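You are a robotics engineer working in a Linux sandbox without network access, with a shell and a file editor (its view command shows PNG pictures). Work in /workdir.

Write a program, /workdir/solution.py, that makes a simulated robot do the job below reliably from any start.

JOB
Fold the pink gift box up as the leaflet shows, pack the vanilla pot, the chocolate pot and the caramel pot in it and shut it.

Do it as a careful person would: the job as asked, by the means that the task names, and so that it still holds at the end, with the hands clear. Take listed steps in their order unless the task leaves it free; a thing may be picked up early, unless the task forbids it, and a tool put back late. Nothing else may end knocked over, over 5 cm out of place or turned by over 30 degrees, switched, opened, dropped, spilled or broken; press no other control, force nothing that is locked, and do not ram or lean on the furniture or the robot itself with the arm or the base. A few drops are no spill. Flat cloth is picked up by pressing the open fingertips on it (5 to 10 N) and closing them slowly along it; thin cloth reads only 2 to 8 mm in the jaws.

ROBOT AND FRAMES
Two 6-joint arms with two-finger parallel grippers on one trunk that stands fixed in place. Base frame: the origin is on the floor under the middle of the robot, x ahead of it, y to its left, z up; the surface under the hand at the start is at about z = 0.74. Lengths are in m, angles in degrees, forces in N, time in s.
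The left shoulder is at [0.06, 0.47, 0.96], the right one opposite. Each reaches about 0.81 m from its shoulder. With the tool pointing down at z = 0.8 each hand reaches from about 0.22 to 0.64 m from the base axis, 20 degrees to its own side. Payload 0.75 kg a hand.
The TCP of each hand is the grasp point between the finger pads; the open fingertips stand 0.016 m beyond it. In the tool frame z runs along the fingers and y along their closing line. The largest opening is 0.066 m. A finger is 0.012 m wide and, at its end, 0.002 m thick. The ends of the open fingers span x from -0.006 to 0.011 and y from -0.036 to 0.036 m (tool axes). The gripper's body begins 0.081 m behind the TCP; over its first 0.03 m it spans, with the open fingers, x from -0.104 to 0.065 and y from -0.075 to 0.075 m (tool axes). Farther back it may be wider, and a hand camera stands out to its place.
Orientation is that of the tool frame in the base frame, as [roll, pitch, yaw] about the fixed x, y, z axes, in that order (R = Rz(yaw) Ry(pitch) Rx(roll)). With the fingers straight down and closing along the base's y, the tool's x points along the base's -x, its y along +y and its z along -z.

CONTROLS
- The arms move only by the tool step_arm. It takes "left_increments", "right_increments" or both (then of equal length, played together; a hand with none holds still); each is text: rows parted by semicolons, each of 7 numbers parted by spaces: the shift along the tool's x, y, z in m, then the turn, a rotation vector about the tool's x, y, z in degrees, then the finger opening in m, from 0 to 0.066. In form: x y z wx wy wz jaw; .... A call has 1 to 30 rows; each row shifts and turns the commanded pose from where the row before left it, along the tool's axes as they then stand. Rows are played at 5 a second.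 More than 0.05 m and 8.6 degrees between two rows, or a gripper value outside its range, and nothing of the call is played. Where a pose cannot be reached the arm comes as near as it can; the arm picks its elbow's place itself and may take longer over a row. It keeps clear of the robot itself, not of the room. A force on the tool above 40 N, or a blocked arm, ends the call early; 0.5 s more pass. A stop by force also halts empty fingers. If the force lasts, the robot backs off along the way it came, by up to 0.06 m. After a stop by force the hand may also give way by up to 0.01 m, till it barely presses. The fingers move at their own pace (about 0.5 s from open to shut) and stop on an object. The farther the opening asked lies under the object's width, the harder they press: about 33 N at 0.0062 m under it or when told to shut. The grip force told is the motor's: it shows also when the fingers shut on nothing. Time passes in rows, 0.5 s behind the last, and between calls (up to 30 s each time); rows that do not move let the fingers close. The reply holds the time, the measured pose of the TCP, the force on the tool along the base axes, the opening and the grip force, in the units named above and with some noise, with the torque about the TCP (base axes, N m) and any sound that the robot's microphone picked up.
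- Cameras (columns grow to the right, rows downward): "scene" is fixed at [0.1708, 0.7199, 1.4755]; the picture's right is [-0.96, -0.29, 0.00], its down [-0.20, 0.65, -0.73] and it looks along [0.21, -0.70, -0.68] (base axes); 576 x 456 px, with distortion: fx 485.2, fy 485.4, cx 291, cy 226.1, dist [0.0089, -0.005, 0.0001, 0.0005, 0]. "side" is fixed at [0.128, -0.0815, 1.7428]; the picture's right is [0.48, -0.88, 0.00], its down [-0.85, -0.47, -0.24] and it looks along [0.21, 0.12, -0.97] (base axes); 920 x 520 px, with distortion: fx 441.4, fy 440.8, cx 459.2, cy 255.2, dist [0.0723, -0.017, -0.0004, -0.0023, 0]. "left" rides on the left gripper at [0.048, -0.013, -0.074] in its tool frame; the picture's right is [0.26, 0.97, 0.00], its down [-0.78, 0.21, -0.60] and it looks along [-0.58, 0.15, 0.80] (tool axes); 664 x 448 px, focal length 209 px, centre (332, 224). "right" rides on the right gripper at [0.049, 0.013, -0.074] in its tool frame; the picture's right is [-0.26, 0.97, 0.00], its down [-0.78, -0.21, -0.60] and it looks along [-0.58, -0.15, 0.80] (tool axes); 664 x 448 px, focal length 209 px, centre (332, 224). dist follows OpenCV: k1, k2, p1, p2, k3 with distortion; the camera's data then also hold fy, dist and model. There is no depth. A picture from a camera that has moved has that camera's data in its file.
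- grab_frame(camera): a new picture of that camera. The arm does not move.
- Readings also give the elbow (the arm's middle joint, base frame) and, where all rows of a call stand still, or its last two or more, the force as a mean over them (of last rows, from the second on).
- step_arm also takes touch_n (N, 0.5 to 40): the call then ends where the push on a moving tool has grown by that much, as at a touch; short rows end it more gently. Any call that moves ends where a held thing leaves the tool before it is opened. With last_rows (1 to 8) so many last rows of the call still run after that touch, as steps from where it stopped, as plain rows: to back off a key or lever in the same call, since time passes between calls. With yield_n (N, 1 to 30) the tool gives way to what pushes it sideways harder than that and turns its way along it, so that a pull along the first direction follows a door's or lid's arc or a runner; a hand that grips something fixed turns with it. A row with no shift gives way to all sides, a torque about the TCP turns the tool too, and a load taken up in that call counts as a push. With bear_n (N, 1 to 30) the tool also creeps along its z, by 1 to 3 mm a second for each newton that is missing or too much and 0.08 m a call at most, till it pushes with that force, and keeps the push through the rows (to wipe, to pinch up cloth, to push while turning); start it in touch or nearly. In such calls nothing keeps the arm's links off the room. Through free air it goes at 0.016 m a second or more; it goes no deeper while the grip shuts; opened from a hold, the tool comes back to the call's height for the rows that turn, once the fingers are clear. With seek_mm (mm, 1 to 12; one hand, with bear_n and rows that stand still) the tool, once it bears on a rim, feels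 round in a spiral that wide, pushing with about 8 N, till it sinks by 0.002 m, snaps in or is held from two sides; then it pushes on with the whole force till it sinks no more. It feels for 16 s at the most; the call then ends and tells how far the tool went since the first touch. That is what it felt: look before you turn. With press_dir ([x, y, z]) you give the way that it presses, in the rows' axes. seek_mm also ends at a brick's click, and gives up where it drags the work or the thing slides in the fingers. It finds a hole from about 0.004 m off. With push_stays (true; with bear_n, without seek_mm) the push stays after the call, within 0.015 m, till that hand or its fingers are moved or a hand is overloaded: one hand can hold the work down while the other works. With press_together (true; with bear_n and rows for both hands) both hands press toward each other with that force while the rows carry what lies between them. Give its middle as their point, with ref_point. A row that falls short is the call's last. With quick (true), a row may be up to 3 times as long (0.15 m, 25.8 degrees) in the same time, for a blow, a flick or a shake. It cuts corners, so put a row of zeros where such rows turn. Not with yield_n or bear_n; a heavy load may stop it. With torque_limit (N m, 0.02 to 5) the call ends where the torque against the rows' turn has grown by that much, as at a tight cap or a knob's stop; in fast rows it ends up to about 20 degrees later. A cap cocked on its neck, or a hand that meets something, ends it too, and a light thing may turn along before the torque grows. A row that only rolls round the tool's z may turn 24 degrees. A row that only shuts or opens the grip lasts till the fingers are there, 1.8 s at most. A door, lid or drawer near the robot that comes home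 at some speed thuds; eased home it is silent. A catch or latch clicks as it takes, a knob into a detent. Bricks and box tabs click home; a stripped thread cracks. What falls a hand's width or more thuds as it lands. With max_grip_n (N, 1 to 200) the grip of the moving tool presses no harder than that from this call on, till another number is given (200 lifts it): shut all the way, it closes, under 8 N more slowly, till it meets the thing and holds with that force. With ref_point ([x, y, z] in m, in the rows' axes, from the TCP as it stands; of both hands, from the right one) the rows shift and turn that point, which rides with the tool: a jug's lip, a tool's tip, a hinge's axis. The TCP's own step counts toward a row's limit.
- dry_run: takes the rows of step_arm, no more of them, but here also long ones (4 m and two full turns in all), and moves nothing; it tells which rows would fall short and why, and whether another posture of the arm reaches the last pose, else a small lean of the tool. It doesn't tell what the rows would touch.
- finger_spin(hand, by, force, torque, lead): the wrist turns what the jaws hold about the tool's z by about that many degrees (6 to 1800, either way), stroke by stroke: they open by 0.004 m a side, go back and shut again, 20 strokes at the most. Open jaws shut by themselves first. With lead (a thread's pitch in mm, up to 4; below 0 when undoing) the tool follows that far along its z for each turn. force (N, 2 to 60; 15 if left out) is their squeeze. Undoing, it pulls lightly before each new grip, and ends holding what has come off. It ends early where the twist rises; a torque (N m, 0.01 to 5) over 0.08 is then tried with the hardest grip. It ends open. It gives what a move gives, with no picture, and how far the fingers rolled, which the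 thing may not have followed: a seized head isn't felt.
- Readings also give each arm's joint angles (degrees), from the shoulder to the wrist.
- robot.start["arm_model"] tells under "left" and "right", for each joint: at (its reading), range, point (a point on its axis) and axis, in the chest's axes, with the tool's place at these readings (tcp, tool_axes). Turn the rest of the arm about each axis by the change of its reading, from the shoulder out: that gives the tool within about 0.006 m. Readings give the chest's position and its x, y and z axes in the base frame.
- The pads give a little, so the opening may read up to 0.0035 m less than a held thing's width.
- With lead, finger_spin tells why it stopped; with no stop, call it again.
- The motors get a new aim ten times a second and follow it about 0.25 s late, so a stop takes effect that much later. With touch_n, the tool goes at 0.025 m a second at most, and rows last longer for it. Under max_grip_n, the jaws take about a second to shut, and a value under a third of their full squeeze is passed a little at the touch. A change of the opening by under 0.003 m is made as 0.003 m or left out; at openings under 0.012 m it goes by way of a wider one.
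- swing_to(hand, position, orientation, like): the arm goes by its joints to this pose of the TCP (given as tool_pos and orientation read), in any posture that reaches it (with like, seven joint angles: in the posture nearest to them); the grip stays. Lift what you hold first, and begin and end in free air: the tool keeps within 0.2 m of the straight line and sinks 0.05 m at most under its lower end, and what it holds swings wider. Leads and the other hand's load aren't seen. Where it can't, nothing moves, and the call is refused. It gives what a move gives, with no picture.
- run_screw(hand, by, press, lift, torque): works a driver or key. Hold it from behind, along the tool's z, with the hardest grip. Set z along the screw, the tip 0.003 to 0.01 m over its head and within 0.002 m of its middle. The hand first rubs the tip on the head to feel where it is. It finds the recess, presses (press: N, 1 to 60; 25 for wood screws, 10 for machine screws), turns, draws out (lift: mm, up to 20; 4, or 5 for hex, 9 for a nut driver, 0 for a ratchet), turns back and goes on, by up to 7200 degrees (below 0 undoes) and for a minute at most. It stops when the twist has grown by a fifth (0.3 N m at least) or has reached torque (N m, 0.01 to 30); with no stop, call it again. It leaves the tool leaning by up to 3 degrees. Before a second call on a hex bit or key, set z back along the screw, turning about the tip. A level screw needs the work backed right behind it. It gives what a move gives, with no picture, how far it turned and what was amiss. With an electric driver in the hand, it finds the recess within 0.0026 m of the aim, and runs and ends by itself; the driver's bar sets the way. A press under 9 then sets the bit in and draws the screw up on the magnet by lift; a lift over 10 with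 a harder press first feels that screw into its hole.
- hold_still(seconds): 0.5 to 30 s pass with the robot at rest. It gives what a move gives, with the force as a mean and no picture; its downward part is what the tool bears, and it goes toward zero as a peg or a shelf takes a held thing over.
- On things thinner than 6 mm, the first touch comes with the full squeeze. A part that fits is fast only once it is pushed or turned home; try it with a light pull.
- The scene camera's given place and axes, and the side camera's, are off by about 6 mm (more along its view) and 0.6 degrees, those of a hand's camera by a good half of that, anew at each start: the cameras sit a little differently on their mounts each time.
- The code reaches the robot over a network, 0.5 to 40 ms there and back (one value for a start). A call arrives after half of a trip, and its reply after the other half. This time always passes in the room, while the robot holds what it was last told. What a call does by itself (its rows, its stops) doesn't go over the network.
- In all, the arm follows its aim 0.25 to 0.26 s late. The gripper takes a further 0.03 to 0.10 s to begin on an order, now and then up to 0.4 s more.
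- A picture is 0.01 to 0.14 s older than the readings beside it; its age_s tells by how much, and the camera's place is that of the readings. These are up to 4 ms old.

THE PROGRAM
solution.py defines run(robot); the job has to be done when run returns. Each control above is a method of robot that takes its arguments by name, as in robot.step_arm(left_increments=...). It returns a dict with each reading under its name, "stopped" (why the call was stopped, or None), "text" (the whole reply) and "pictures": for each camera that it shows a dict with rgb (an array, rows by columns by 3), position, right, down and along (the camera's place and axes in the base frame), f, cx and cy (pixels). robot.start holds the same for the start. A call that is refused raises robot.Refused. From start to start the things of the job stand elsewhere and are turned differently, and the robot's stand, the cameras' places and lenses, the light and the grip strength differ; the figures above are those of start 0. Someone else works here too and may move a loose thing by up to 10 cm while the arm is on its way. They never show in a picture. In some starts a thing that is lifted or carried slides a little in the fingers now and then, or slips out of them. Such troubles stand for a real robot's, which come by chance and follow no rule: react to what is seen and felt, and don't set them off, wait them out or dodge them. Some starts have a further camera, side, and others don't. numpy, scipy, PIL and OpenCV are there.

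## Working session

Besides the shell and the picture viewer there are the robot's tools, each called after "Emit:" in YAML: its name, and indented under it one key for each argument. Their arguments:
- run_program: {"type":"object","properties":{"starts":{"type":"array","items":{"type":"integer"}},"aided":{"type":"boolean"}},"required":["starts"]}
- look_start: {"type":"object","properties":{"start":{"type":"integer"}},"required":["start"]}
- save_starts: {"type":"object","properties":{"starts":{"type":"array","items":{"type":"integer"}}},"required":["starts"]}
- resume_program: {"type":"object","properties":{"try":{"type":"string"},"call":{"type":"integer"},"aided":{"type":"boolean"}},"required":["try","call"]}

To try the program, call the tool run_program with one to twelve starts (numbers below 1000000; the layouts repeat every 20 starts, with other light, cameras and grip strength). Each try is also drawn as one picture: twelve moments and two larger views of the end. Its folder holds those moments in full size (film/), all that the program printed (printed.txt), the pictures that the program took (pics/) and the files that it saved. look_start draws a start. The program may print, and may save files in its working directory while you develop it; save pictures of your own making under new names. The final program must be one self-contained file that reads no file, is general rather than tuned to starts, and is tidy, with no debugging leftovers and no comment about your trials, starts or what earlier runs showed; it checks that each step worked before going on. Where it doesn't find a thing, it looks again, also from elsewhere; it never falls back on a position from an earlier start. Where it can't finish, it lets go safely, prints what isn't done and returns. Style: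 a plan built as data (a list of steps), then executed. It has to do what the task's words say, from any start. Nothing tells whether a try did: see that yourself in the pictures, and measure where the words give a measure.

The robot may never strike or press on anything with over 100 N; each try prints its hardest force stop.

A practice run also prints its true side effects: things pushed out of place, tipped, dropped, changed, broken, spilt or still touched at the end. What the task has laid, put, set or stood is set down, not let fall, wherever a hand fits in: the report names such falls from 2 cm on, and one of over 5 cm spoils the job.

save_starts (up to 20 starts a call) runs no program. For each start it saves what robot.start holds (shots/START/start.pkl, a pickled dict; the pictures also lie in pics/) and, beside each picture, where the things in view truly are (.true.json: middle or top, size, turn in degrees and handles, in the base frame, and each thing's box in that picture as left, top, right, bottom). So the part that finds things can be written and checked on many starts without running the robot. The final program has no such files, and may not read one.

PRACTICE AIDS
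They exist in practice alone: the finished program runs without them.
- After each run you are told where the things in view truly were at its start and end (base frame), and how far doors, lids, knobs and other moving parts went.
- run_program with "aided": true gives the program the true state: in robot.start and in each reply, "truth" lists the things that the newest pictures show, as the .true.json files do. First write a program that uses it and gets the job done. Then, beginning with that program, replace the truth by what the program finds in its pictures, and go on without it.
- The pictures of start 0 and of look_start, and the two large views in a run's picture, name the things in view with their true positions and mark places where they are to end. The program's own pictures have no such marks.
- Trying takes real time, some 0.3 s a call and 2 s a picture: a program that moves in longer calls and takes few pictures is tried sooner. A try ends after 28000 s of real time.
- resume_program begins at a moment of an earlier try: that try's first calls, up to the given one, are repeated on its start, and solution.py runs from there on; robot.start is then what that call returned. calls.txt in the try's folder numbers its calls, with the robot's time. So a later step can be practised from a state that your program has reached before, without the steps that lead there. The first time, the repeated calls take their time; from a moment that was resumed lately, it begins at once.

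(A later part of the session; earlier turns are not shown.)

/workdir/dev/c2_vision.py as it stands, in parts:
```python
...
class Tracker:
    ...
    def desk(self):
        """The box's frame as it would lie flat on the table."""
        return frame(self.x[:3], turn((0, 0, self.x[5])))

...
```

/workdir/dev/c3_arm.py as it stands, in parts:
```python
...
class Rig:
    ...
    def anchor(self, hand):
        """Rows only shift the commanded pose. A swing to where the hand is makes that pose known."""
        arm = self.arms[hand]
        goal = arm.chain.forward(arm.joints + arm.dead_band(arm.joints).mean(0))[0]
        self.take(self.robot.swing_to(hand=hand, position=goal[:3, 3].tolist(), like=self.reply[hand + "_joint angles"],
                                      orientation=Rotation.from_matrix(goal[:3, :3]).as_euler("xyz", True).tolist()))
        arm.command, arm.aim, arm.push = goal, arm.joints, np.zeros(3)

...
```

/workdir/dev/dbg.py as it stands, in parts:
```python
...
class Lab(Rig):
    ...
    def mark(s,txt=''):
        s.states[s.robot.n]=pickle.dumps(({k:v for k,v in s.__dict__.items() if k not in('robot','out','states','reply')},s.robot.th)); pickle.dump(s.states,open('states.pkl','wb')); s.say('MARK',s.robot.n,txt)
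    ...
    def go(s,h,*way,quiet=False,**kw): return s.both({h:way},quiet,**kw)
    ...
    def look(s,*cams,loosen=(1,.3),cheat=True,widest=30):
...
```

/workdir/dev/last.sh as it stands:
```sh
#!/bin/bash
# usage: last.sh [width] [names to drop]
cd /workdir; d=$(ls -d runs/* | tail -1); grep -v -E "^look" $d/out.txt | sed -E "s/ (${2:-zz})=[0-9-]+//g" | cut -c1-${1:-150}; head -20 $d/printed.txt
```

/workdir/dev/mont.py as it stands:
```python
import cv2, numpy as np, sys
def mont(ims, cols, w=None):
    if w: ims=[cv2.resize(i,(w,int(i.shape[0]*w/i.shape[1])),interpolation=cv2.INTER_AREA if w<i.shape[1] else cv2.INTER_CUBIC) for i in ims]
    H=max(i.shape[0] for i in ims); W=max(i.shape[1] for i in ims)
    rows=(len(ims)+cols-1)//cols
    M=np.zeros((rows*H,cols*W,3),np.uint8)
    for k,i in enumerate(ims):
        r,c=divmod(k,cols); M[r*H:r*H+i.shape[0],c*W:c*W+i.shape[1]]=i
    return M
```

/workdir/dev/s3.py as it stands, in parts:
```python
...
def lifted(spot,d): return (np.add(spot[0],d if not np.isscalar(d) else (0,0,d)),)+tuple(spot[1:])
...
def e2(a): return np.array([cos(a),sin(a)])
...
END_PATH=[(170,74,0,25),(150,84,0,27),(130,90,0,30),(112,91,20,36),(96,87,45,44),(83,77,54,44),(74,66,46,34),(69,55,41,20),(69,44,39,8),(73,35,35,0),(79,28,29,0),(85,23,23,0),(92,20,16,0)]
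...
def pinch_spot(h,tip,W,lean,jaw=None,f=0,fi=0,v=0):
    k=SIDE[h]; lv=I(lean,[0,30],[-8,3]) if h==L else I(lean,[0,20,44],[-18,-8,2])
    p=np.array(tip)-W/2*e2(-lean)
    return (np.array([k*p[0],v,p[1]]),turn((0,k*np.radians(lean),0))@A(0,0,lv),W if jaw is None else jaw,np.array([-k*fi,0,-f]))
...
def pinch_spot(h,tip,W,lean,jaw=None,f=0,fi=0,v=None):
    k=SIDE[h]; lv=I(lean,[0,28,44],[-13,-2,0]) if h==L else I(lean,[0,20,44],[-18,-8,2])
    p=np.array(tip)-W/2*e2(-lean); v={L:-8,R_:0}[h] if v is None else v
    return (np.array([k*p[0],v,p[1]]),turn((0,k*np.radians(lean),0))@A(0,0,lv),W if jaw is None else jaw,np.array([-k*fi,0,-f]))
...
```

```bash
cd /workdir; cat dev/c2_vision.py; cat dev/show.py; sed -n 1,60p dev/sk.py
```

```text
from c1_model import *


# ---------------------------------------------------------------- seeing

class Picture:
    """One camera picture, with the arms' state at that moment."""

    def __init__(self, camera, data, joints, jaws):
        self.camera, self.rgb, self.joints, self.jaws = camera, data["rgb"], joints, jaws
        axes = Rotation.from_matrix(np.c_[data["right"], data["down"], data["along"]]).as_matrix()
        self.told = frame(data["position"], axes)
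        self.focal = np.array([data["f"], data.get("fy", data["f"])])
        self.centre = np.array([data["cx"], data["cy"]]) - 0.5
        self.lens = data.get("dist", np.zeros(5))
        self.size = np.array(self.rgb.shape[1::-1])
        red, green, blue = cv2.split(np.log(cv2.GaussianBlur(self.rgb.astype(np.float32), (0, 0), 0.7) + 8))
        self.light = (red + green + blue) / 3
        self.hue = cv2.merge([red - green, blue - green])
        self.pink = self.pinkness()

    def pinkness(self):
        """0 to 1 for each pixel, scaled to the card's colour in this picture."""
        magenta, blue = self.hue.sum(2), self.hue[..., 1]
        sure = (magenta > 0.25) & (blue > 0.03) & (self.hue[..., 0] > 0.1) & (self.light > 4.2)
        level = np.median(magenta[sure]) if sure.sum() > 200 else 0.45
        return np.clip((magenta + 0.1) / (0.85 * level + 0.1), 0, 1).astype(np.float32)

    def project(self, pose, points):
        local = apply(inv(pose), points)
        depth = local[..., 2]
        x, y = np.moveaxis(np.clip(local[..., :2] / np.maximum(depth, 1e-3)[..., None], -30, 30), -1, 0)
        k1, k2, p1, p2, _ = self.lens
        r2 = np.minimum(x * x + y * y, 2.5)
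        gain = 1 + k1 * r2 + k2 * r2 * r2
        bent = np.stack([x * gain + 2 * p1 * x * y + p2 * (r2 + 2 * x * x),
                         y * gain + 2 * p2 * x * y + p1 * (r2 + 2 * y * y)], -1)
        return bent * self.focal + self.centre, depth

    def ray(self, pose, pixels):
        matrix = np.array([[self.focal[0], 0, self.centre[0]], [0, self.focal[1], self.centre[1]], [0, 0, 1]])
        flat = cv2.undistortPoints(np.array(pixels, float).reshape(-1, 1, 2), matrix, np.array(self.lens, float))
        return np.c_[flat[:, 0], np.ones(len(flat))] @ pose[:3, :3].T

    def fill(self, mask, pose, points, value=1):
        """Paint the convex hull of the points, cut off in front of the lens."""
        depth = apply(inv(pose), points)[:, 2] - 0.008
        ahead, behind = depth > 0, depth <= 0
        if ahead.any():
            share = depth[ahead][:, None] / (depth[ahead][:, None] - depth[behind])
            cuts = points[ahead][:, None] + share[..., None] * (points[behind] - points[ahead][:, None])
            pixels = self.project(pose, np.vstack([points[ahead], cuts.reshape(-1, 3)]))[0]
            cv2.fillConvexPoly(mask, cv2.convexHull(np.round(pixels).astype(np.int32)), value)


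def sample(image, pixels, outside=0.0):
    pixels = np.asarray(pixels, np.float32)
    shape = pixels.shape[:-1]
    pixels = pixels.reshape(shape[0], -1, 2)
    values = cv2.remap(image, pixels, None, cv2.INTER_LINEAR, borderMode=cv2.BORDER_CONSTANT, borderValue=outside)
    return values.reshape(shape + image.shape[2:])


def strongest(score, offsets, window):
    """Sub-pixel place and height of the best peak in each row, near ones preferred."""
    rows = np.arange(len(score))[:, None]
    near = np.exp(-0.5 * (offsets / (0.7 * window[:, None])) ** 2) * (np.abs(offsets) <= window[:, None])
    best = (score * near).argmax(1)[:, None]
    around = np.clip(best + np.arange(-3, 4), 0, len(offsets) - 1)
    peak = score[rows, around].max(1)
    weight = np.maximum(score[rows, around] - 0.5 * peak[:, None], 0) + 1e-9
    return (weight * offsets[around]).sum(1) / weight.sum(1), peak


class Tracker:
    """One Gaussian estimate of the box's place and folds, the joints' offsets and the cameras' mounts."""
    BOX, FOLDS = np.arange(6), np.arange(6, 22)
    OFFSETS = {"left": np.arange(22, 28), "right": np.arange(28, 34)}
    PLAY = {"left": np.arange(34, 40), "right": np.arange(40, 46)}
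    MOUNT = {name: np.arange(46, 52) + 6 * i for i, name in enumerate(("left", "right", "scene", "side"))}
    PLAY_SPREAD = np.r_[[0.6 * MM] * 3, np.radians([0.15] * 3)]

    def __init__(self, chains):
        self.chains, self.pots = chains, []
        self.x, spread = np.zeros(70), np.full(70, 1e-4)
        self.x[2], spread[2] = TABLE_Z, 1 * MM
        for hand in HANDS:
            spread[self.OFFSETS[hand]] = np.radians([0.9, 0.6, 0.9, 1.8, 2.0, 2.0])
            spread[self.PLAY[hand]] = self.PLAY_SPREAD
            spread[self.MOUNT[hand]] = np.r_[[3.5 * MM] * 3, np.radians([0.25] * 3)]
        for name in ("scene", "side"):
            spread[self.MOUNT[name]] = np.r_[5 * MM, 5 * MM, 12 * MM, np.radians([0.5] * 3)]
        self.cov = np.diag(spread ** 2)

    # ---- what is believed

    def box(self):
        return frame(self.x[:3], turn((0, 0, self.x[5])) @ turn((self.x[3], self.x[4], 0)))

    def desk(self):
        """The box's frame as it would lie flat on the table."""
        return frame(self.x[:3], turn((0, 0, self.x[5])))

    def poses(self):
        return panel_poses(self.box(), self.x[self.FOLDS])

    def angle(self, name):
        return np.degrees(self.x[5 + INDEX[name]])

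    def doubt(self, name):
        return np.degrees(np.sqrt(self.cov[5 + INDEX[name], 5 + INDEX[name]]))

    def tool(self, hand, joints):
        return self.chains[hand].forward(joints + self.x[self.OFFSETS[hand]])[0] @ nudge(self.x[self.PLAY[hand]])

    def eye(self, picture):
        name = picture.camera
        if name not in HANDS:
            return picture.told @ nudge(self.x[self.MOUNT[name]])
        mount = inv(self.chains[name].forward(picture.joints[name])[0]) @ picture.told
        return self.tool(name, picture.joints[name]) @ mount @ nudge(self.x[self.MOUNT[name]])

    # ---- changing the belief by hand

    def reset(self, indices, spread, values=None):
        self.cov[indices, :] = self.cov[:, indices] = 0
        self.cov[indices, indices] = np.square(spread)
        if values is not None:
            self.x[indices] = values

    def expect(self, name, angle, spread):
        self.reset(5 + INDEX[name], np.radians(spread), np.radians(angle))

    def loosen(self, shift_mm, turn_deg):
        self.cov[[0, 1, 5], [0, 1, 5]] += np.square([shift_mm * MM, shift_mm * MM, np.radians(turn_deg)])

    # ---- measuring

    def clear_view(self, picture):
        """1 where neither an arm nor a pot can be in the picture."""
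        eye, mask = self.eye(picture), np.zeros(picture.size[::-1], np.uint8)
        for hand in HANDS:
            tool, jaw = self.tool(hand, picture.joints[hand]), (0, picture.jaws[hand] / 2, 0)
            parts = [(part + jaw) * (1, s, 1) for part in (FINGER, CARRIAGE) for s in (-1, 1)]
            for part in parts + (BODY[:1] if hand == picture.camera else BODY):
                picture.fill(mask, eye, apply(tool, part))
            if hand != picture.camera:
                points = self.chains[hand].forward(picture.joints[hand] + self.x[self.OFFSETS[hand]])[1]
                cube = corners(*[(-0.033, 0.033)] * 3)
                for a, b in ((1, 2), (2, 4), (4, 5)):
                    picture.fill(mask, eye, np.vstack([points[a] + cube, points[b] + cube]))
        for pot in self.pots:
            picture.fill(mask, eye, pot)
        return (1 - cv2.dilate(mask, np.ones((7, 7), np.uint8))).astype(np.float32)

    def rims_in_view(self, picture, only=None):
        """The visible border points: place, pixel, way across the edge, panel, and whether card lies behind."""
        eye, poses = self.eye(picture), self.poses()
        keep = np.ones(len(RIM_PANEL), bool) if only is None else only[RIM_PANEL]
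        panel, joined, pose = RIM_PANEL[keep], RIM_JOINED[keep], poses[RIM_PANEL[keep]]
        point = np.einsum("nij,nj->ni", pose[:, :3, :3], RIM_POINT[keep]) + pose[:, :3, 3]
        out, normal = np.einsum("nij,nj->ni", pose[:, :3, :3], RIM_OUT[keep]), pose[:, :3, 2]
        sight = unit(eye[:3, 3] - point)
        facing = (sight * normal).sum(1)
        other = poses[joined][:, :3, 2]
        flat = (joined >= 0) & ((normal * other).sum(1) > np.cos(np.radians(25)))
        hollow = (joined >= 0) & (facing > 0) & ((sight * other).sum(1) > 0)
        hits = ray_hits(poses, eye[:3, 3], point - out * MM)
        hits[panel, np.arange(len(panel))] = np.inf
        point = point + np.sign(facing)[:, None] * normal * CARD / 2
        pixel, depth = picture.project(eye, point)
        along = unit(picture.project(eye, point + np.cross(out, normal) * MM)[0] - pixel)
        across = np.c_[along[:, 1], -along[:, 0]]
        across *= np.sign(((picture.project(eye, point + out * MM)[0] - pixel) * across).sum(1))[:, None]
        seen = (~flat & ~hollow & (hits.min(0) > 1) & (np.abs(facing) > 0.05) & (depth > 0.02)
                & (np.abs(pixel - picture.size / 2) < picture.size / 2 - 3).all(1))
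        point, pixel, across, panel, depth = (a[seen] for a in (point, pixel, across, panel, depth))
        if not seen.any():
            return point, pixel, across, panel, np.zeros(0, bool)
        beyond = eye[:3, 3] + picture.ray(eye, pixel + 3 * across) * depth[:, None]
        return point, pixel, across, panel, np.isfinite(ray_hits(poses, eye[:3, 3], beyond).min(0))

    @staticmethod
    def edge_scores(picture, clear, pixel, across, on_card, offsets):
        """How much each place along each search line looks like a border of the card."""
        step = offsets[1] - offsets[0]
        gap = int(round(2.5 / step))
        wide = offsets[0] + step * (np.arange(len(offsets) + gap) - gap / 2)
        line = pixel[:, None] + wide[None, :, None] * across[:, None]
        side = np.c_[across[:, 1], -across[:, 0]][:, None] * 1.5
        pink, light = (sum(sample(image, line + k * side) for k in (-1, 0, 1)) / 3
                       for image in (picture.pink, picture.light))
        free = sample(clear, line) > 0.99
        usable = free[:, gap:] & free[:, :-gap]
        colour = np.maximum(pink[:, :-gap] - pink[:, gap:], 0)
        shade = np.abs(light[:, :-gap] - light[:, gap:]) * (pink[:, :-gap] > 0.55)
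        return np.where(on_card[:, None], np.tanh(shade * 5), colour) * usable, usable

    @staticmethod
    def leverage(picture, eye, point, across):
        """Rows that turn a twist of the point into its shift in pixels across the edge."""
        pixel = picture.project(eye, point)[0]
        slope = np.stack([((picture.project(eye, point + d * 1e-5)[0] - pixel) * across).sum(1) / 1e-5
                          for d in np.eye(3)], 1)
        return np.c_[np.cross(point, slope), slope]

    def box_rows(self, picture, point, across, panel):
        name, eye, poses = picture.camera, self.eye(picture), self.poses()
        lever = self.leverage(picture, eye, point, across)
        rows = np.zeros((len(point), len(self.x)))
        rows[:, :3] = lever[:, 3:]
        rows[:, 3:6] = lever @ twists_of(self.desk())[3:].T
        for i, fold in enumerate(PANELS[1:], 1):
            axis = poses[i][:3, :3] @ fold.axis
            rows[:, 5 + i] = lever @ np.r_[axis, np.cross(apply(poses[i], fold.pivot), axis)] * CARRIES[i, panel]
        rows[:, self.MOUNT[name]] = -lever @ twists_of(eye).T
        if name in HANDS:
            tool, points, axes = self.chains[name].forward(picture.joints[name] + self.x[self.OFFSETS[name]])
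            rows[:, self.OFFSETS[name]] = -lever @ np.c_[axes, np.cross(points, axes)].T
            rows[:, self.PLAY[name]] = -lever @ twists_of(tool).T
        return rows

    def window(self, rows, cov, widest):
        return np.clip(2.5 * np.sqrt(((rows @ cov) * rows).sum(1)), 3, widest)

    def measure_box(self, picture, cov, widest):
        point, pixel, across, panel, on_card = self.rims_in_view(picture)
        if not len(point):
            return np.zeros((0, len(self.x))), np.zeros(0), np.zeros(0), np.zeros(0)
        rows = self.box_rows(picture, point, across, panel)
        window = self.window(rows, cov, widest)
        offsets = np.arange(-np.ceil(window.max()), np.ceil(window.max()) + 0.1, 0.5)
        score, usable = self.edge_scores(picture, picture.clear, pixel, across, on_card, offsets)
        shift, peak = strongest(score, offsets, window)
        open_view = usable[:, len(offsets) // 2]
        weight = (peak > 0.25) * np.where(on_card, 0.5, 1.0) * np.minimum(peak * 2, 1)
        picture.found = (panel[open_view], ((weight > 0) & (np.abs(shift) < 2))[open_view], pixel[open_view])
        return rows, shift, weight, window

    def measure_fingers(self, picture, cov, widest):
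        """The fingers' own edges tell how the hand's camera sits on its mount."""
        hand = picture.camera
        eye, tool = self.eye(picture), self.tool(hand, picture.joints[hand])
        share = np.linspace(0, 1, 10)[:, None]
        jaw = np.array([0, picture.jaws[hand] / 2, 0])
        parts = [(((a + share * (b - a)) + jaw) * (1, s, 1), np.tile((b - a) * (1, s, 1), (10, 1)),
                  np.tile((jaw + (2 * MM, 4 * MM, -8 * MM)) * (1, s, 1), (10, 1)))
                 for a, b in FINGER_EDGES for s in (-1, 1)]
        point, along, core = (np.vstack(column) for column in zip(*parts))
        pixel = picture.project(eye, apply(tool, point))[0]
        along = unit(picture.project(eye, apply(tool, point + along * 0.01))[0] - pixel)
        across = np.c_[along[:, 1], -along[:, 0]]
        across *= np.sign(((pixel - picture.project(eye, apply(tool, core))[0]) * across).sum(1))[:, None]
        rows = np.zeros((len(point), len(self.x)))
        rows[:, self.MOUNT[hand]] = -self.leverage(picture, eye, apply(tool, point), across) @ twists_of(eye).T
        window = self.window(rows, cov, widest)
        offsets = np.arange(-np.ceil(window.max()), np.ceil(window.max()) + 0.1, 0.5)
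        red = cv2.GaussianBlur(picture.rgb[..., 0].astype(np.float32), (0, 0), 0.6)
        inner, outer = (sample(red, pixel[:, None] + (offsets + d)[None, :, None] * across[:, None]) for d in (-1, 1))
        shift, peak = strongest(np.maximum(outer - inner, 0), offsets, window)
        return rows, shift, (peak > 25) * 2.0, window

    def fit(self, pictures, measure, widths):
        """Iterated, outlier-proof update of the belief from the edges that measure finds."""
        prior, cov = self.x.copy(), self.cov.copy()
        scale = np.sqrt(np.diag(cov))
        known = inv(cov / np.outer(scale, scale))
        for widest in widths:
            rows, shift, weight, window = (np.concatenate(c) for c in zip(*(measure(p, cov, widest) for p in pictures)))
            rows, change = rows * scale, np.zeros(len(scale))
            for tightness in (1.0, 0.7, 0.45, 0.3, 0.3, 0.3):
                slack = np.maximum(window * tightness, 0.8)
                trust = weight / (1 + ((shift - rows @ change) / slack) ** 2) ** 2 / (4 * slack ** 2)
                total = known + rows.T @ (rows * trust[:, None])
                change = np.linalg.solve(total, rows.T @ (trust * shift) - known @ ((self.x - prior) / scale))
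            self.x = self.x + change * scale
        self.cov = inv(total) * np.outer(scale, scale)
        self.cov = (self.cov + self.cov.T) / 2

    def seat_camera(self, picture):
        self.fit([picture], self.measure_fingers, (20, 10, 5, 3, 3))

    def update(self, pictures, widest=30):
        for picture in pictures:
            if picture.camera in HANDS:
                self.reset(self.PLAY[picture.camera], self.PLAY_SPREAD, 0)
            picture.clear = self.clear_view(picture)
        widths = [w for w in (45, 45, 30, 30, 20, 20, 12, 12, 7, 5, 3, 3, 3) if w <= widest]
        self.fit(pictures, self.measure_box, widths)
import sys,glob,cv2,numpy as np,os
sys.path.insert(0,'/workdir/dev')
from mont import mont
# usage: show.py [run|last] cols width idx...
a=sys.argv[1:]; run=sorted(glob.glob('/workdir/runs/*'))[-1] if a[0]=='last' else '/workdir/runs/'+a[0]
fs=sorted(f for f in glob.glob(run+'/pics/*.png') if not os.path.basename(f).startswith('000'))
if len(a)>3:
    if a[3].isalpha(): fs=[f for f in fs if a[3] in f]; a=a[:3]+a[4:]
if len(a)>3: fs=[fs[int(i)] for i in a[3:]]
ims=[]
for f in fs:
    i=cv2.imread(f)
    if 'left' in f or 'right' in f: i=cv2.rotate(i,cv2.ROTATE_180)
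    i=np.clip((i/255.)**.8*255,0,255).astype(np.uint8)
    cv2.putText(i,os.path.basename(f)[:-4],(5,20),0,.6,(0,255,0),2); ims.append(i)
cv2.imwrite('/workdir/dev/t.png',mont(ims,int(a[1]),int(a[2]))); print(run,len(fs))
from dbg import *
L,R_='left','right'
cos=lambda a:np.cos(np.radians(a)); sin=lambda a:np.sin(np.radians(a))
UP=np.array([0,0,1.])
def drag(b,x=.343,y=.155,yaw=-90,f=7):
    P={L:([-185,15,0],A(0,0,5)),R_:([185,15,0],A(0,15,10))}
    up=lambda h,w,j=0,f=0:(np.add(P[h][0],(0,0,w)),P[h][1],j,f)
    b.both({h:[up(h,100,66)] for h in P},free=True,quiet=True)
    b.look(L,R_)
    b.both({h:[up(h,15)] for h in P},free=True,quiet=True)
    b.both({h:[up(h,12)] for h in P},free=True,quiet=True)
    b.both({h:[up(h,1.5),up(h,1.5,0,f)] for h in P},step=.006)
    tr=b.tracker; D=tr.desk(); G=frame((x,y,D[2,3]),turn((0,0,np.radians(yaw))))
    loc={h:inv(D)@b.tip(h) for h in P}
    n=int(distance(D,G,.005,1.5))+1
    def push(h): return unit((G@loc[h]-D@loc[h])[:3,3])*.7*f-UP*f
    b.both({h:[Spot(between(D,G,k/n)@loc[h],0,push(h)) for k in range(0,n+1)]+[Spot(G@loc[h],0,-UP*f)] for h in P})
    a,c=b.tip(L)[:3,3],b.tip(R_)[:3,3]; d=c-a; m=(a+c)/2; yaw=np.arctan2(d[1],d[0]); m=m-turn((0,0,yaw))@(0,.015,0)
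    tr.reset([0,1,5],[.003,.003,.03],[m[0],m[1],yaw]); b.say('guess',m*1000,np.degrees(yaw))
    b.both({h:[up(h,1.5),up(h,15),up(h,100,66)] for h in P},quiet=True)
    b.look(L,R_)
def hold(b,h,at,R,f=15):
    b.go(h,([*at,70],R,0),([*at,15],R,0),free=True,quiet=True)
    b.go(h,([*at,1.5],R,0),([*at,1.5],R,0,f),step=.006)
def finger(at,out,yaw,o,z,lean=5,W=66,f=0,lean2=0):
    """the outer finger's inner tip corner at o out from `at`, z up"""
    out=np.array([*out,0.]); y=out*cos(lean)-UP*sin(lean)
    return (np.array([*at,0.])+o*out+z*UP-y*W/2,A(yaw,lean*out[0]+lean2*abs(out[1]),lean*out[1]+lean2*abs(out[0])),W,f)
def pry(b,h,at,out,yaw,ell,th,N=3,lean=4,lean2=0,W=66,gap=4):
    o3=np.array([*out,0.]); S=lambda o,z,f=0:finger(at,out,yaw,o,z,lean,W,f,lean2)
    b.settle(h,S(ell+gap,50)); b.look(h,loosen=(2,1))
    b.settle(h,S(ell+gap,8))
    b.go(h,S(ell+gap,.2),S(ell+gap,.2,3),step=.004)
    b.go(h,S(ell,.2,-UP*2-o3*(N+2)),S(ell,.2,-UP*1-o3*(N+1)),step=.002)
    for t0 in range(0,th,15):
        b.go(h,*[S(ell*cos(t),.2+ell*sin(t),-N*(o3*cos(t)+UP*sin(t))+1*(UP*cos(t)-o3*sin(t))) for t in range(t0+3,t0+16,3)])
    return S
def stay(b,h,F,jaw=None,n=1,**kw):
    """command = measured + mid band + give(F)"""
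    a=b.arms[h]; lo,hi=a.dead_band(a.joints); q=a.joints+(lo+hi)/2+a.give(a.joints,b.F(F))
    pose=a.chain.forward(q)[0]; st=inv(a.command)@pose; a.command=pose; a.aim=a.joints; a.push=np.zeros(3)
    if jaw is not None: a.jaw=jaw*MM
    rows=[" ".join("%.6f"%x for x in (*st[:3,3],*np.degrees(turn_of(st)),a.jaw))]+["0 0 0 0 0 0 %.4f"%a.jaw]*(n-1)
    b.take(b.robot.step_arm(**{h+'_increments':'; '.join(rows)},**kw))
def corner(b,h,at,out,txt=''):
    out=np.array([*out,0.]); T=inv(b.tracker.desk())@b.tip(h); y=T[:3,1]*np.sign(T[:3,1]@out); a=b.arms[h]
    p=(T[:3,3]+y*a.width/2)/MM-[*at,0]
    b.say(b.robot.n,txt,'o %.1f z %.1f lean %.1f'%(p@out,p[2],-np.degrees(y[2])),'F %.0f,%.0f,%.0f'%tuple(b.tracker.desk()[:3,:3].T@a.force),'j%.1f/%.0f'%(a.width/MM,a.grip),'|',b.robot.angles())
    return p@out,p[2]
def pry2(b,h,at,out,yaw,ell,th,grip=2,lean=3.5,lean2=0,W=66,gap=3.5):
    o3=np.array([*out,0.]); S=lambda o,z,f=0:finger(at,out,yaw,o,z,lean,W,f,lean2); C=lambda t:corner(b,h,at,out,t)
    b.settle(h,S(ell+gap,50)); b.look(h,loosen=(2,1))
    b.settle(h,S(ell+gap,8))
    b.go(h,S(ell+gap,0),S(ell+gap,0,8),step=.004,quiet=True); C('press')
    for f in (0,-2,-4): stay(b,h,f); C('rest %d'%f)
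    stay(b,h,0,jaw=20,n=4,max_grip_n=grip); o,z=C('close')
    stay(b,h,0,n=2); C('wait')
    T=b.tip(h); D=b.tracker.desk()
    for t0 in range(0,th,15):
        b.go(h,*[Spot(frame(D[:3,:3]@(o3*(cos(t)-1)+UP*sin(t))*ell*MM)@T,None,b.F(-2*o3)) for t in range(t0+3,t0+16,3)],quiet=True); C('arc')
```

```bash
cd /workdir; dev/last.sh 170 'ri|ro|rt|lw|rw'; cat dev/off.py dev/t4.py
```

```text
328 l -102,-8,55 e -0.7,-1.9,-1.3 F 0,5,-5 j16.3/0 | 343,121,741 -89 t0 F=88 lbe=89 lfe=89 li=92 lo=89 lt=26 rfe=90
MARK 329 
330 l -103,-8,54 e 0.5,-2.3,-0.3 F -2,-0,-1 j13.3/1 | 343,121,741 -89 t0 lbe=90 lfe=90 li=92 lo=90 lt=26 rbe=90 rfe=90
331 l -103,-8,52 e 0.9,-1.8,-0.2 F -2,-3,7 j14.3/3 | 343,121,741 -89 t0 lbe=90 lfe=90 li=95 lo=90 lt=36 rbe=90 rfe=90
332 l -103,-8,51 e 0.6,-1.8,-0.1 F -1,-0,8 j15.0/5 | 343,121,741 -89 t0 lbe=90 lfe=90 li=99 lo=90 lt=42 rbe=90 rfe=90
333 l -103,-8,50 e -0.5,-2.0,-1.2 F 1,2,15 j16.0/8 | 343,121,741 -89 t0 lbe=89 lfe=89 li=93 lo=88 lt=62 rbe=90 rfe=90
334 l -103,-8,49 e -0.7,-1.9,-0.7 F 2,5,15 j16.3/8 | 343,121,741 -89 t0 lbe=89 lfe=89 li=85 lo=88 lt=66 rbe=90 rfe=90
335 l -103,-8,48 e -0.3,-1.9,-1.2 F 3,4,19 j17.0/11 | 343,121,741 -89 t0 lbe=89 lfe=89 li=70 lo=88 lt=79 rbe=90 rfe=90
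336 l -103,-8,47 e -0.3,-1.9,-0.5 F 3,3,23 j17.3/11 | 343,121,741 -89 t0 lbe=89 lfe=89 li=68 lo=88 lt=81 rbe=90 rfe=90
337 l -102,-8,51 e -0.4,-2.1,-3.5 F 2,3,20 j16.3/17 | 343,121,741 -89 t0 lbe=89 lfe=89 li=65 lo=88 lt=83 rbe=90 rfe=90
338 l -101,-8,49 e -0.4,-2.1,-0.8 F -1,-1,11 j12.2/14 | 343,121,741 -89 t0 lbe=89 lfe=89 li=70 lo=89 lt=95 rbe=90 rfe=90
339 l -101,-8,48 e -0.2,-2.1,0.5 F -4,-4,17 j10.5/16 | 343,121,741 -89 t0 lbe=89 lfe=89 li=70 lo=89 lt=95 rbe=90 rfe=90
340 l -101,-8,46 e -0.0,-2.3,1.1 F -5,-3,16 j9.2/14 | 343,121,741 -89 t0 lbe=89 lfe=89 li=70 lo=89 lt=96 rbe=90 rfe=90
341 l -102,-8,45 e 1.2,-2.1,0.3 F -8,-8,25 j8.5/16 | 343,121,741 -89 t0 lbe=89 lfe=89 li=70 lo=90 lt=95 rbe=90 rfe=90
342 l -103,-8,44 e 3.0,-2.1,-0.3 F -4,-4,21 j9.2/18 | 343,121,741 -89 t0 lbe=90 lfe=90 li=72 lo=90 lt=93 rbe=90 rfe=90
343 l -103,-8,38 e 3.3,-1.7,4.1 F 0,-5,35 j9.5/18 | 343,121,741 -89 t0 lbe=90 lfe=90 li=74 lo=90 lt=91 rbe=90 rfe=90
344 l -103,-8,30 e 4.0,-0.7,5.4 F -1,-4,35 j10.9/17 | 343,121,741 -89 t0 lbe=90 lfe=90 li=74 lo=90 lt=92 rbe=90 rfe=90
345 TEXT ['stopped in row 9 (left hand): the held thing left the tool; the commanded pose is now the measured one']
STOP stopped in row 9 (left hand): the held thing left the tool; the commanded pose is now the measured one
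345 l -103,-8,22 e 0.7,-5.0,-7.2 F 1,0,4 j5.4/14 | 343,122,741 -89 t0 F=88 lbe=90 lfe=90 li=104 lo=90 lt=77 rbe=90 rfe=90
346 l -103,-8,16 e 0.8,-4.7,-3.2 F 3,-2,22 j5.8/16 | 343,122,741 -89 t0 F=88 lbe=90 lfe=90 li=102 lo=90 lt=79 rbe=90 rfe=90
MARK 346 
o 102.16708973774277
347 l -101,-8,62 e -0.2,0.9,-0.1 F 1,-0,2 j0.0/20 | 344,121,741 -90 t0 lbe=89 lfe=89 li=84 lo=86 lt=53 rbe=90 rfe=90
348 l -101,-8,59 e -0.2,0.7,0.3 F -3,-3,6 j0.0/20 | 344,121,741 -90 t0 lbe=89 lfe=89 li=81 lo=86 lt=54 rbe=90 rfe=90
349 l -101,-8,58 e 1.2,0.8,-0.2 F 1,1,13 j0.0/20 | 344,121,741 -90 t0 lbe=89 lfe=89 li=80 lo=86 lt=56 rbe=90 rfe=90
350 l -101,-8,57 e 1.6,0.8,0.2 F 1,1,17 j0.0/20 | 344,121,741 -90 t0 lbe=89 lfe=89 li=80 lo=86 lt=56 rbe=90 rfe=90
351 l -101,-8,57 e 2.3,-7.6,-8.8 F 6,0,7 j0.0/20 | 341,125,741 -90 t0 lbe=89 lfe=89 li=106 lo=89 lt=56 rbe=89 rfe=89
352 l -101,-8,100 e 2.6,1.6,0.8 F 1,0,-5 j49.6/0 | 342,124,741 -90 t0 lbe=89 lfe=89 li=84 lo=86 lt=52 rbe=90 rfe=90
MARK 353 
from dbg import *
from sk import L,R_,cos,sin,UP
class Off(Lab):
    def __init__(s,run,call,pose=None):
        st,th=pickle.loads(pickle.load(open(glob.glob(f'/workdir/runs/{run}*/states.pkl')[0],'rb'))[call]); s.__dict__.update(st)
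        if pose: s.tracker.x[[0,1,5]]=pose[0],pose[1],np.radians(pose[2])
        s.q={h:np.radians([50,10,84,0,86,50]) for h in HANDS}
    def chk(s,h,p,R,jaw,angles,lim=4,skip=('f-','f+')):
        T=frame(np.array(p)*MM,R); q,miss=s.chains[h].posture(s.tracker.desk()@T@inv(TIP))
        B=s.tracker.desk()@T@inv(TIP); xm=min(apply(B,pts)[:,0].min() for pts in parts(jaw*MM).values())
        return 'miss %.0f q %s xmin %.0f '%(miss/MM,','.join('%.0f'%a for a in np.degrees(q)),xm/MM)+' '.join(clearance(T,jaw*MM,angles,lim,skip))
def hands_gap(Ta,ja,Tb,jb):
    """rough least distance (mm) between the two hands"""
    best=(1e9,)
    for na,pa in parts(ja*MM).items():
        for nb,pb in parts(jb*MM).items():
            a,b=apply(Ta@inv(TIP),pa),apply(Tb@inv(TIP),pb); d=(a[:,None]-b[None]).reshape(-1,3)
            g=ConvexHull(d).equations[:,3].max()/MM
            best=min(best,(round(g),na,nb))
    return best

def margin(tip,jaw,angles,skip=()):
    P=panel_poses(np.eye(4),np.radians([angles.get(p.name,0) for p in PANELS[1:]])); T=tip@inv(TIP); best=(99,)
    for n,pts in parts(jaw*MM).items():
        E=HULL(n,jaw,pts)
        if n[0]!='f': best=min(best,(apply(T,pts)[:,2].min()/MM,n,'table'))
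        for p,g,pose in zip(PANELS,GRID,P):
            if n[0]=='f' and p.name in skip: continue
            best=min(best,((apply(inv(T)@pose,g)@E[:,:3].T+E[:,3]).max(1).min()/MM-.75,n,p.name))
    return best
_h={}
def HULL(n,jaw,pts):
    if (n,jaw) not in _h: _h[n,jaw]=np.unique(ConvexHull(pts).equations.round(6),axis=0)
    return _h[n,jaw]
def reach(b,h,T):
    """IK miss, wrist distance, joint angles"""
    q,miss=b.chains[h].posture(b.tracker.desk()@T@inv(TIP)); return miss/MM,np.degrees(q)
class Fast:
    """quick margins against a fixed box state"""
    def __init__(s,angles,skip=()):
        P=panel_poses(np.eye(4),np.radians([angles.get(p.name,0) for p in PANELS[1:]]))
        s.all=np.vstack([apply(q,g) for q,g in zip(P,GRID)]); s.id=np.concatenate([[i]*len(g) for i,g in enumerate(GRID)])
        s.keep=~np.isin(s.id,[INDEX[n] for n in skip])
    def __call__(s,tip,jaw):
        T=tip@inv(TIP); loc=apply(inv(T),s.all); near=(np.abs(loc[:,0]+.02)<.11)&(np.abs(loc[:,1])<.1)&(loc[:,2]<.04)&(loc[:,2]>-.21); best=(25,'','')
        for n,pts in parts(jaw*MM).items():
            E=HULL(n,jaw,pts); W=apply(T,pts)/MM; k=near&s.keep if n[0]=='f' else near
            if n[0]!='f':
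                best=min(best,(W[:,2].min(),n,'table'))
                if W[:,0].max()>235: best=min(best,(np.maximum(W[:,2]-55,255-W[:,0]).min(),n,'pots'))
            if k.any():
                d=(loc[k]@E[:,:3].T+E[:,3]).max(1); i=d.argmin(); best=min(best,(d[i]/MM-.75,n,short(PANELS[s.id[k][i]].name)))
        return best
def joints_ok(b,h,T,jaw):
    miss,q=reach(b,h,T); B=b.tracker.desk()@T@inv(TIP); xm=min(apply(B,pts)[:,0].min() for pts in parts(jaw*MM).values())/MM
    return miss<.5 and abs(q[4])>14 and abs(q[3])<165 and abs(q[5])<165 and q[1]<65 and xm>182,q.round().astype(int).tolist(),round(xm)
from off import *
from s3 import *
for yc in (.121,.07):
  b=Off('075',284,(.342,yc,-90)); print(yc)
  ang={'front':88,'back':90,'lid':-33,'left outer':90,'left top':70,'left inner':110,'right front ear':90,'right back ear':90,'left front ear':90,'left back ear':90,'left wing':12,'right outer':90,'right top':90,'right inner':90}
  F=Fast(ang,skip=['left '+n for n in('outer','top','inner','front ear','back ear')])
  for yaw,lv in ((0,0),(0,-8),(180,0),(180,6)):
    row=[]
    for (o,w,W,lean) in ((170,74,0,25),(96,87,45,44),(96,55,13,56),(99,48,9,28),(100,14,6,0)):
        R=turn((0,-np.radians(lean),0))@A(yaw,0,lv); p=np.array([-(o+W/2*cos(lean)),0,w-W/2*sin(lean)]); T=frame(p*MM,R)
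        ok=joints_ok(b,L,T,W); m=F(T,W); row.append('%s%s %.0f%s'%('' if ok[0] else '!',ok[1][3:],m[0],m[1]))
    print(yaw,lv,*row,sep=' | ')
```

```bash
cd /workdir; cat >> dev/s3.py <<'E'
def high_clamp(b,h,w=44,lean=-2,grip=17,f=24):
    S=lambda *a,**k:pinch_spot(h,*a,**k)
    b.go(h,S((112,75),40,lean),S((112,w),40,lean),free=True)
    b.go(h,S((107.5,w),34,lean),free=True)
    b.go(h,*[S((107,w),W,lean) for W in (28,22,16,12,9)],free=True,max_grip_n=grip)
    b.go(h,*[S((106.5,w),6.5,lean,0)]*4)
    for d,g in ((1,8),(3,16),(5,f),(8,f),(11,f),(14,f)):
        if not b.go(h,S((106.5,w-d),6.5,lean,0,g),step=.001): b.anchor(h)
E
cat > solution.py <<'E'
import sys; sys.path.insert(0,'/workdir/dev')
from s3 import *
def run(robot):
    b=Lab(robot,('077',353)); b.anchor(L); b.look(L); high_clamp(b,L)
E
```

```text
(no output)
```

Emit:
resume_program:
  try: "077_start6"
  call: 353
  aided: true

```text
start 6: the program ran to its end; ended at 716 s after 12 calls; force stops 0; side effects: gift box is still touched; gift box right side is still touched; gift box right inner is still touched; gift box left side is still touched; gift box left inner is still touched; picture: runs/078_start6/film.png
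truly, at the start (base frame, m): pink gift box middle [0.35, 0.163, 0.741], turned -108.0 degrees; vanilla pot middle [0.341, -0.184, 0.771], turned -87.0 degrees; pink gift box inside top [0.354, 0.161, 0.742], turned -108.0 degrees; chocolate pot middle [0.428, -0.161, 0.771], turned -75.0 degrees; caramel pot middle [0.515, -0.138, 0.771], turned -63.0 degrees; pink gift box front wall middle [0.275, 0.187, 0.741], turned to 0.0 degrees (shut 90.0, open 0.0); pink gift box back wall middle [0.425, 0.138, 0.741], turned to -0.0 degrees (shut 90.0, open 0.0); pink gift box right outer wall middle [0.308, 0.035, 0.741], turned to -0.0 degrees (shut 90.0, open 0.0); pink gift box right front ear middle [0.237, 0.068, 0.741], turned to -0.0 degrees (shut 90.0, open 0.0); pink gift box right back ear middle [0.384, 0.019, 0.741], turned to 0.0 degrees (shut 90.0, open 0.0); pink gift box right wall top middle [0.299, 0.007, 0.741], turned to -0.0 degrees (shut 90.0, open 0.0); pot board middle [0.428, -0.161, 0.745], turned -75.0 degrees; pink gift box right inner wall middle [0.289, -0.022, 0.741], turned to -0.0 degrees (shut 90.0, open 0.0); pink gift box lid middle [0.499, 0.113, 0.741], turned to -0.0 degrees (shut 90.0, open 0.0); pink gift box left outer wall middle [0.392, 0.29, 0.741], turned to -0.0 degrees (shut 90.0, open 0.0); pink gift box right lid wing middle [0.463, 0.001, 0.741], turned to 0.0 degrees (shut 90.0, open 0.0)
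truly, at the end (base frame, m): pink gift box middle [0.342, 0.123, 0.741], turned -90.0 degrees; vanilla pot middle [0.341, -0.184, 0.771], turned -87.0 degrees; pink gift box inside top [0.346, 0.123, 0.742], turned -90.0 degrees; chocolate pot middle [0.428, -0.161, 0.771], turned -75.0 degrees; caramel pot middle [0.515, -0.138, 0.771], turned -63.0 degrees; pink gift box right outer wall middle [0.343, 0.017, 0.769], turned to 89.6 degrees (shut 90.0, open 0.0); pink gift box right inner wall middle [0.343, 0.022, 0.769], turned to 84.7 degrees (shut 90.0, open 0.0); pink gift box left wall top middle [0.341, 0.226, 0.797], turned to 90.7 degrees (shut 90.0, open 0.0); pink gift box left inner wall middle [0.341, 0.224, 0.77], turned to 89.8 degrees (shut 90.0, open 0.0); pink gift box left outer wall middle [0.341, 0.229, 0.769], turned to 90.3 degrees (shut 90.0, open 0.0); pink gift box left front ear middle [0.312, 0.226, 0.768], turned to 89.8 degrees (shut 90.0, open 0.0); pink gift box right front ear middle [0.313, 0.019, 0.768], turned to 89.4 degrees (shut 90.0, open 0.0); pink gift box right back ear middle [0.372, 0.02, 0.768], turned to 89.4 degrees (shut 90.0, open 0.0); pink gift box right wall top middle [0.343, 0.019, 0.797], turned to 95.9 degrees (shut 90.0, open 0.0); pink gift box left lid wing middle [0.416, 0.242, 0.842], turned to 12.1 degrees (shut 90.0, open 0.0); pink gift box front wall middle [0.29, 0.123, 0.769], turned to 88.5 degrees (shut 90.0, open 0.0)
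truly, parts that move: pink gift box front wall turns from 90 (shut) to 0 (open) degrees: 0 at the start, 0 to 88.5 on the way, 88.5 at the end; pink gift box back wall turns from 90 (shut) to 0 (open) degrees: -0 at the start, -0 to -0 on the way, -0 at the end; pink gift box right outer wall turns from 90 (shut) to 0 (open) degrees: -0 at the start, -0 to 90 on the way, 89.6 at the end; pink gift box right front ear turns from 90 (shut) to 0 (open) degrees: -0 at the start, -0 to 89.5 on the way, 89.4 at the end; pink gift box right back ear turns from 90 (shut) to 0 (open) degrees: 0 at the start, 0 to 89.5 on the way, 89.4 at the end; pink gift box right wall top turns from 90 (shut) to 0 (open) degrees: -0 at the start, -0 to 96.3 on the way, 95.9 at the end; pink gift box right inner wall turns from 90 (shut) to 0 (open) degrees: -0 at the start, -0 to 84.7 on the way, 84.7 at the end; pink gift box lid turns from 90 (shut) to 0 (open) degrees: -0 at the start, -0 to -0 on the way, -0 at the end
```

```bash
cd /workdir; dev/last.sh 170 'ri|ro|rt|lw|rw|rbe|rfe'
```

```text
356 l -92,-8,43 e -1.2,-1.4,-4.8 F 1,1,3 j39.8/0 | 342,123,741 -89 t0 F=88 lfe=89 li=83 lo=86 lt=52
357 l -91,-8,43 e -2.3,-1.4,-4.9 F -1,0,-5 j33.7/1 | 342,123,741 -89 t0 F=88 lfe=89 li=83 lo=87 lt=52
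358 l -103,-8,44 e 0.6,-0.1,-0.3 F 5,4,-5 j8.8/0 | 344,122,741 -89 t0 F=88 lfe=90 li=112 lo=90 lt=64
359 l -103,-8,44 e 0.5,-1.3,0.1 F 4,1,-0 j5.4/18 | 343,123,741 -90 t0 F=88 lfe=90 li=116 lo=90 lt=64
360 l -103,-8,43 e 0.5,-1.7,0.2 F 1,-1,15 j5.4/18 | 342,123,741 -90 t0 F=88 lfe=90 li=116 lo=90 lt=64
361 l -103,-8,41 e 0.7,-1.4,0.8 F 2,-2,23 j6.1/19 | 342,123,741 -90 t0 F=88 lfe=90 li=101 lo=90 lt=80
362 TEXT ['heard: click']
362 l -103,-8,39 e -0.1,-2.0,-2.5 F 3,0,23 j6.1/16 | 342,123,741 -90 t0 F=88 lfe=89 li=91 lo=90 lt=89
363 l -103,-8,36 e -0.2,-2.5,-1.5 F 3,0,24 j6.1/16 | 342,123,741 -90 t0 F=88 lfe=89 li=91 lo=90 lt=90
364 l -103,-8,33 e 0.3,-2.5,-2.4 F 4,-0,23 j6.1/16 | 342,123,741 -90 t0 F=88 lfe=90 li=90 lo=90 lt=90
365 l -103,-8,30 e 0.3,-2.4,-2.2 F 5,-0,24 j6.1/16 | 342,123,741 -90 t0 F=88 lfe=90 li=90 lo=90 lt=91
```

```bash
cd /workdir; cat >> dev/s3.py <<'E'
def v_roll(b,h,w=44,lean=-2,grip=19):
    S=lambda *a,**k:pinch_spot(h,*a,**k); N=lambda o,w,W,lean:S(np.array([o,w])+W*e2(-lean),W,lean)
    b.go(h,lifted(N(195,72,0,25),60),N(195,72,0,25),free=True,quiet=True)
    for P in END_PATH[:9]: b.go(h,N(*P),step=.006,swing=4,free=True,quiet=P not in END_PATH[5:])
    b.go(h,S((107.5,w-2),32,lean),free=True); b.look(h,loosen=(1,.5)); b.mark()
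    b.go(h,*[S((107,w),W,lean) for W in (28,22,16,12,9)],free=True,max_grip_n=grip)
    b.go(h,*[S((106.5,w),6.5,lean,0)]*14); b.mark()
def slide(b,h,w=44,lean=-2,f=26,n=5):
    S=lambda *a,**k:pinch_spot(h,*a,**k)
    for d,g in [(1,8),(2,16)]+[(3+i,f) for i in range(n)]:
        if not b.go(h,*[S((106.5,w-d),6.5,lean,0,g)]*(6 if g==f else 1),step=.001): b.anchor(h)
E
cat > solution.py <<'E'
import sys; sys.path.insert(0,'/workdir/dev')
from s3 import *
def run(robot):
    b=Lab(robot,('076',301)); v_roll(b,L); slide(b,L); b.mark()
    S=lambda *a,**k:pinch_spot(L,*a,**k)
    w=(inv(b.tracker.desk())@b.tip(L))[2,3]/MM
    for a in (4,10,4,-2,-6): b.go(L,*[S((106.5,w-1),6.5,a,0,24)]*3,swing=2)
E
```

```text
(no output)
```

Emit:
resume_program:
  try: "076_start6"
  call: 301
  aided: true

```text
start 6: the program ran to its end; ended at 662 s after 26 calls; force stops 0; side effects: gift box is still touched; gift box right side is still touched; gift box right inner is still touched; gift box left side is still touched; gift box left inner is still touched; picture: runs/079_start6/film.png
truly, at the start (base frame, m): pink gift box middle [0.35, 0.163, 0.741], turned -108.0 degrees; vanilla pot middle [0.341, -0.184, 0.771], turned -87.0 degrees; pink gift box inside top [0.354, 0.161, 0.742], turned -108.0 degrees; chocolate pot middle [0.428, -0.161, 0.771], turned -75.0 degrees; caramel pot middle [0.515, -0.138, 0.771], turned -63.0 degrees; pink gift box front wall middle [0.275, 0.187, 0.741], turned to 0.0 degrees (shut 90.0, open 0.0); pink gift box back wall middle [0.425, 0.138, 0.741], turned to -0.0 degrees (shut 90.0, open 0.0); pink gift box right outer wall middle [0.308, 0.035, 0.741], turned to -0.0 degrees (shut 90.0, open 0.0); pink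 gift box right front ear middle [0.237, 0.068, 0.741], turned to -0.0 degrees (shut 90.0, open 0.0); pink gift box right back ear middle [0.384, 0.019, 0.741], turned to 0.0 degrees (shut 90.0, open 0.0); pink gift box right wall top middle [0.299, 0.007, 0.741], turned to -0.0 degrees (shut 90.0, open 0.0); pot board middle [0.428, -0.161, 0.745], turned -75.0 degrees; pink gift box right inner wall middle [0.289, -0.022, 0.741], turned to -0.0 degrees (shut 90.0, open 0.0); pink gift box lid middle [0.499, 0.113, 0.741], turned to -0.0 degrees (shut 90.0, open 0.0); pink gift box left outer wall middle [0.392, 0.29, 0.741], turned to -0.0 degrees (shut 90.0, open 0.0); pink gift box right lid wing middle [0.463, 0.001, 0.741], turned to 0.0 degrees (shut 90.0, open 0.0)
truly, at the end (base frame, m): pink gift box middle [0.342, 0.123, 0.741], turned -89.0 degrees; vanilla pot middle [0.341, -0.184, 0.771], turned -87.0 degrees; pink gift box inside top [0.346, 0.123, 0.742], turned -89.0 degrees; chocolate pot middle [0.428, -0.161, 0.771], turned -75.0 degrees; caramel pot middle [0.515, -0.138, 0.771], turned -63.0 degrees; pink gift box right outer wall middle [0.344, 0.017, 0.769], turned to 89.9 degrees (shut 90.0, open 0.0); pink gift box right inner wall middle [0.344, 0.021, 0.769], turned to 84.2 degrees (shut 90.0, open 0.0); pink gift box left inner wall middle [0.339, 0.224, 0.772], turned to 118.6 degrees (shut 90.0, open 0.0); pink gift box left outer wall middle [0.339, 0.228, 0.769], turned to 90.4 degrees (shut 90.0, open 0.0); pink gift box left wall top middle [0.339, 0.226, 0.798], turned to 61.3 degrees (shut 90.0, open 0.0); pink gift box left front ear middle [0.31, 0.225, 0.768], turned to 89.9 degrees (shut 90.0, open 0.0); pink gift box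 right front ear middle [0.314, 0.018, 0.768], turned to 89.5 degrees (shut 90.0, open 0.0); pink gift box right back ear middle [0.373, 0.02, 0.767], turned to 89.5 degrees (shut 90.0, open 0.0); pink gift box right wall top middle [0.344, 0.019, 0.797], turned to 96.3 degrees (shut 90.0, open 0.0); pink gift box left back ear middle [0.368, 0.227, 0.767], turned to 89.9 degrees (shut 90.0, open 0.0); pink gift box left lid wing middle [0.414, 0.242, 0.842], turned to 12.1 degrees (shut 90.0, open 0.0)
truly, parts that move: pink gift box front wall turns from 90 (shut) to 0 (open) degrees: 0 at the start, 0 to 88 on the way, 88 at the end; pink gift box back wall turns from 90 (shut) to 0 (open) degrees: -0 at the start, -0 to 91.4 on the way, 90.2 at the end; pink gift box right outer wall turns from 90 (shut) to 0 (open) degrees: -0 at the start, -0 to 90.4 on the way, 89.9 at the end; pink gift box right front ear turns from 90 (shut) to 0 (open) degrees: -0 at the start, -0 to 89.9 on the way, 89.5 at the end; pink gift box right back ear turns from 90 (shut) to 0 (open) degrees: 0 at the start, 0 to 89.6 on the way, 89.5 at the end; pink gift box right wall top turns from 90 (shut) to 0 (open) degrees: -0 at the start, -0 to 96.3 on the way, 96.3 at the end; pink gift box right inner wall turns from 90 (shut) to 0 (open) degrees: -0 at the start, -0 to 85.5 on the way, 84.2 at the end; pink gift box lid turns from 90 (shut) to 0 (open) degrees: -0 at the start, -32.9 to -0 on the way, -32.9 at the end
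```

```bash
cd /workdir; dev/last.sh 170 'ri|ro|rt|lw|rw|rbe|rfe'
```

```text
308 l -102,-8,58 e -0.0,-1.6,0.2 F -3,-4,4 j54.1/0 | 343,122,741 -89 t0 F=88 lbe=89 lfe=89 li=56 lo=82 lt=12
309 l -93,-8,53 e 1.5,0.2,2.9 F 0,-1,-2 j46.2/0 | 343,122,741 -89 t0 F=88 lbe=90 lfe=90 li=64 lo=90 lt=12
310 l -88,-8,48 e 1.1,1.8,2.0 F -3,-3,2 j41.5/0 | 343,122,741 -89 t0 F=88 lbe=90 lfe=90 li=85 lo=90 lt=12
311 l -88,-8,41 e -0.6,0.7,0.5 F -4,-4,2 j38.4/0 | 343,122,741 -89 t0 F=88 lbe=90 lfe=90 li=107 lo=90 lt=11
312 l -92,-8,41 e -0.5,1.2,0.4 F -4,-3,2 j29.9/1 | 343,122,741 -89 t0 F=88 lbe=89 lfe=89 li=119 lo=88 lt=10
MARK 313 
314 l -103,-8,44 e 2.4,2.5,1.0 F 9,6,-4 j10.5/9 | 344,121,742 -90 t0 lbe=90 lfe=90 li=141 lo=90 lt=16
315 l -103,-8,44 e 0.8,0.2,1.1 F 5,4,-4 j6.5/21 | 342,122,742 -89 t0 lbe=90 lfe=90 li=132 lo=90 lt=40
MARK 315 
316 l -103,-8,43 e -0.3,-0.8,-0.7 F 1,-1,13 j5.4/15 | 342,122,741 -89 t0 lbe=90 lfe=90 li=127 lo=90 lt=53
317 l -103,-8,42 e -0.2,-0.9,-0.6 F 2,-1,22 j5.4/16 | 342,122,741 -89 t0 lbe=90 lfe=90 li=125 lo=90 lt=54
318 l -103,-8,41 e -0.4,-1.4,-3.7 F 3,2,21 j5.4/15 | 342,122,741 -89 t0 lbe=90 lfe=90 li=124 lo=90 lt=55
319 l -103,-8,40 e -0.2,-1.7,-3.5 F 8,4,22 j5.4/15 | 342,122,741 -89 t0 lbe=90 lfe=90 li=124 lo=90 lt=56
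320 l -103,-8,39 e -0.4,-2.0,-4.1 F 6,4,21 j5.4/16 | 342,122,741 -89 t0 lbe=90 lfe=90 li=124 lo=90 lt=56
321 l -103,-8,38 e -0.5,-2.1,-4.3 F 5,1,22 j5.4/16 | 342,122,741 -89 t0 lbe=90 lfe=90 li=123 lo=90 lt=57
322 l -103,-8,37 e -0.9,-2.6,-4.5 F 8,4,22 j5.4/16 | 342,122,741 -89 t0 lbe=90 lfe=90 li=122 lo=90 lt=57
MARK 322 
323 l -103,-8,32 e -0.2,-2.5,-1.8 F 5,2,24 j5.8/16 | 342,122,741 -89 t0 lbe=90 lfe=90 li=122 lo=90 lt=58
324 l -103,-8,32 e 0.4,-3.2,-3.7 F 7,2,22 j7.1/17 | 342,122,741 -89 t0 lbe=90 lfe=90 li=121 lo=90 lt=59
325 l -103,-8,32 e -0.2,-3.1,-5.9 F 7,5,18 j5.4/16 | 342,122,741 -89 t0 lbe=90 lfe=90 li=120 lo=90 lt=60
326 l -103,-8,31 e -0.9,-3.3,-6.5 F 5,3,17 j5.4/15 | 342,122,741 -89 t0 lbe=90 lfe=90 li=119 lo=90 lt=61
327 l -103,-8,31 e -1.1,-3.3,-6.7 F 4,2,18 j6.5/18 | 342,123,741 -89 t0 lbe=90 lfe=90 li=119 lo=90 lt=61
```

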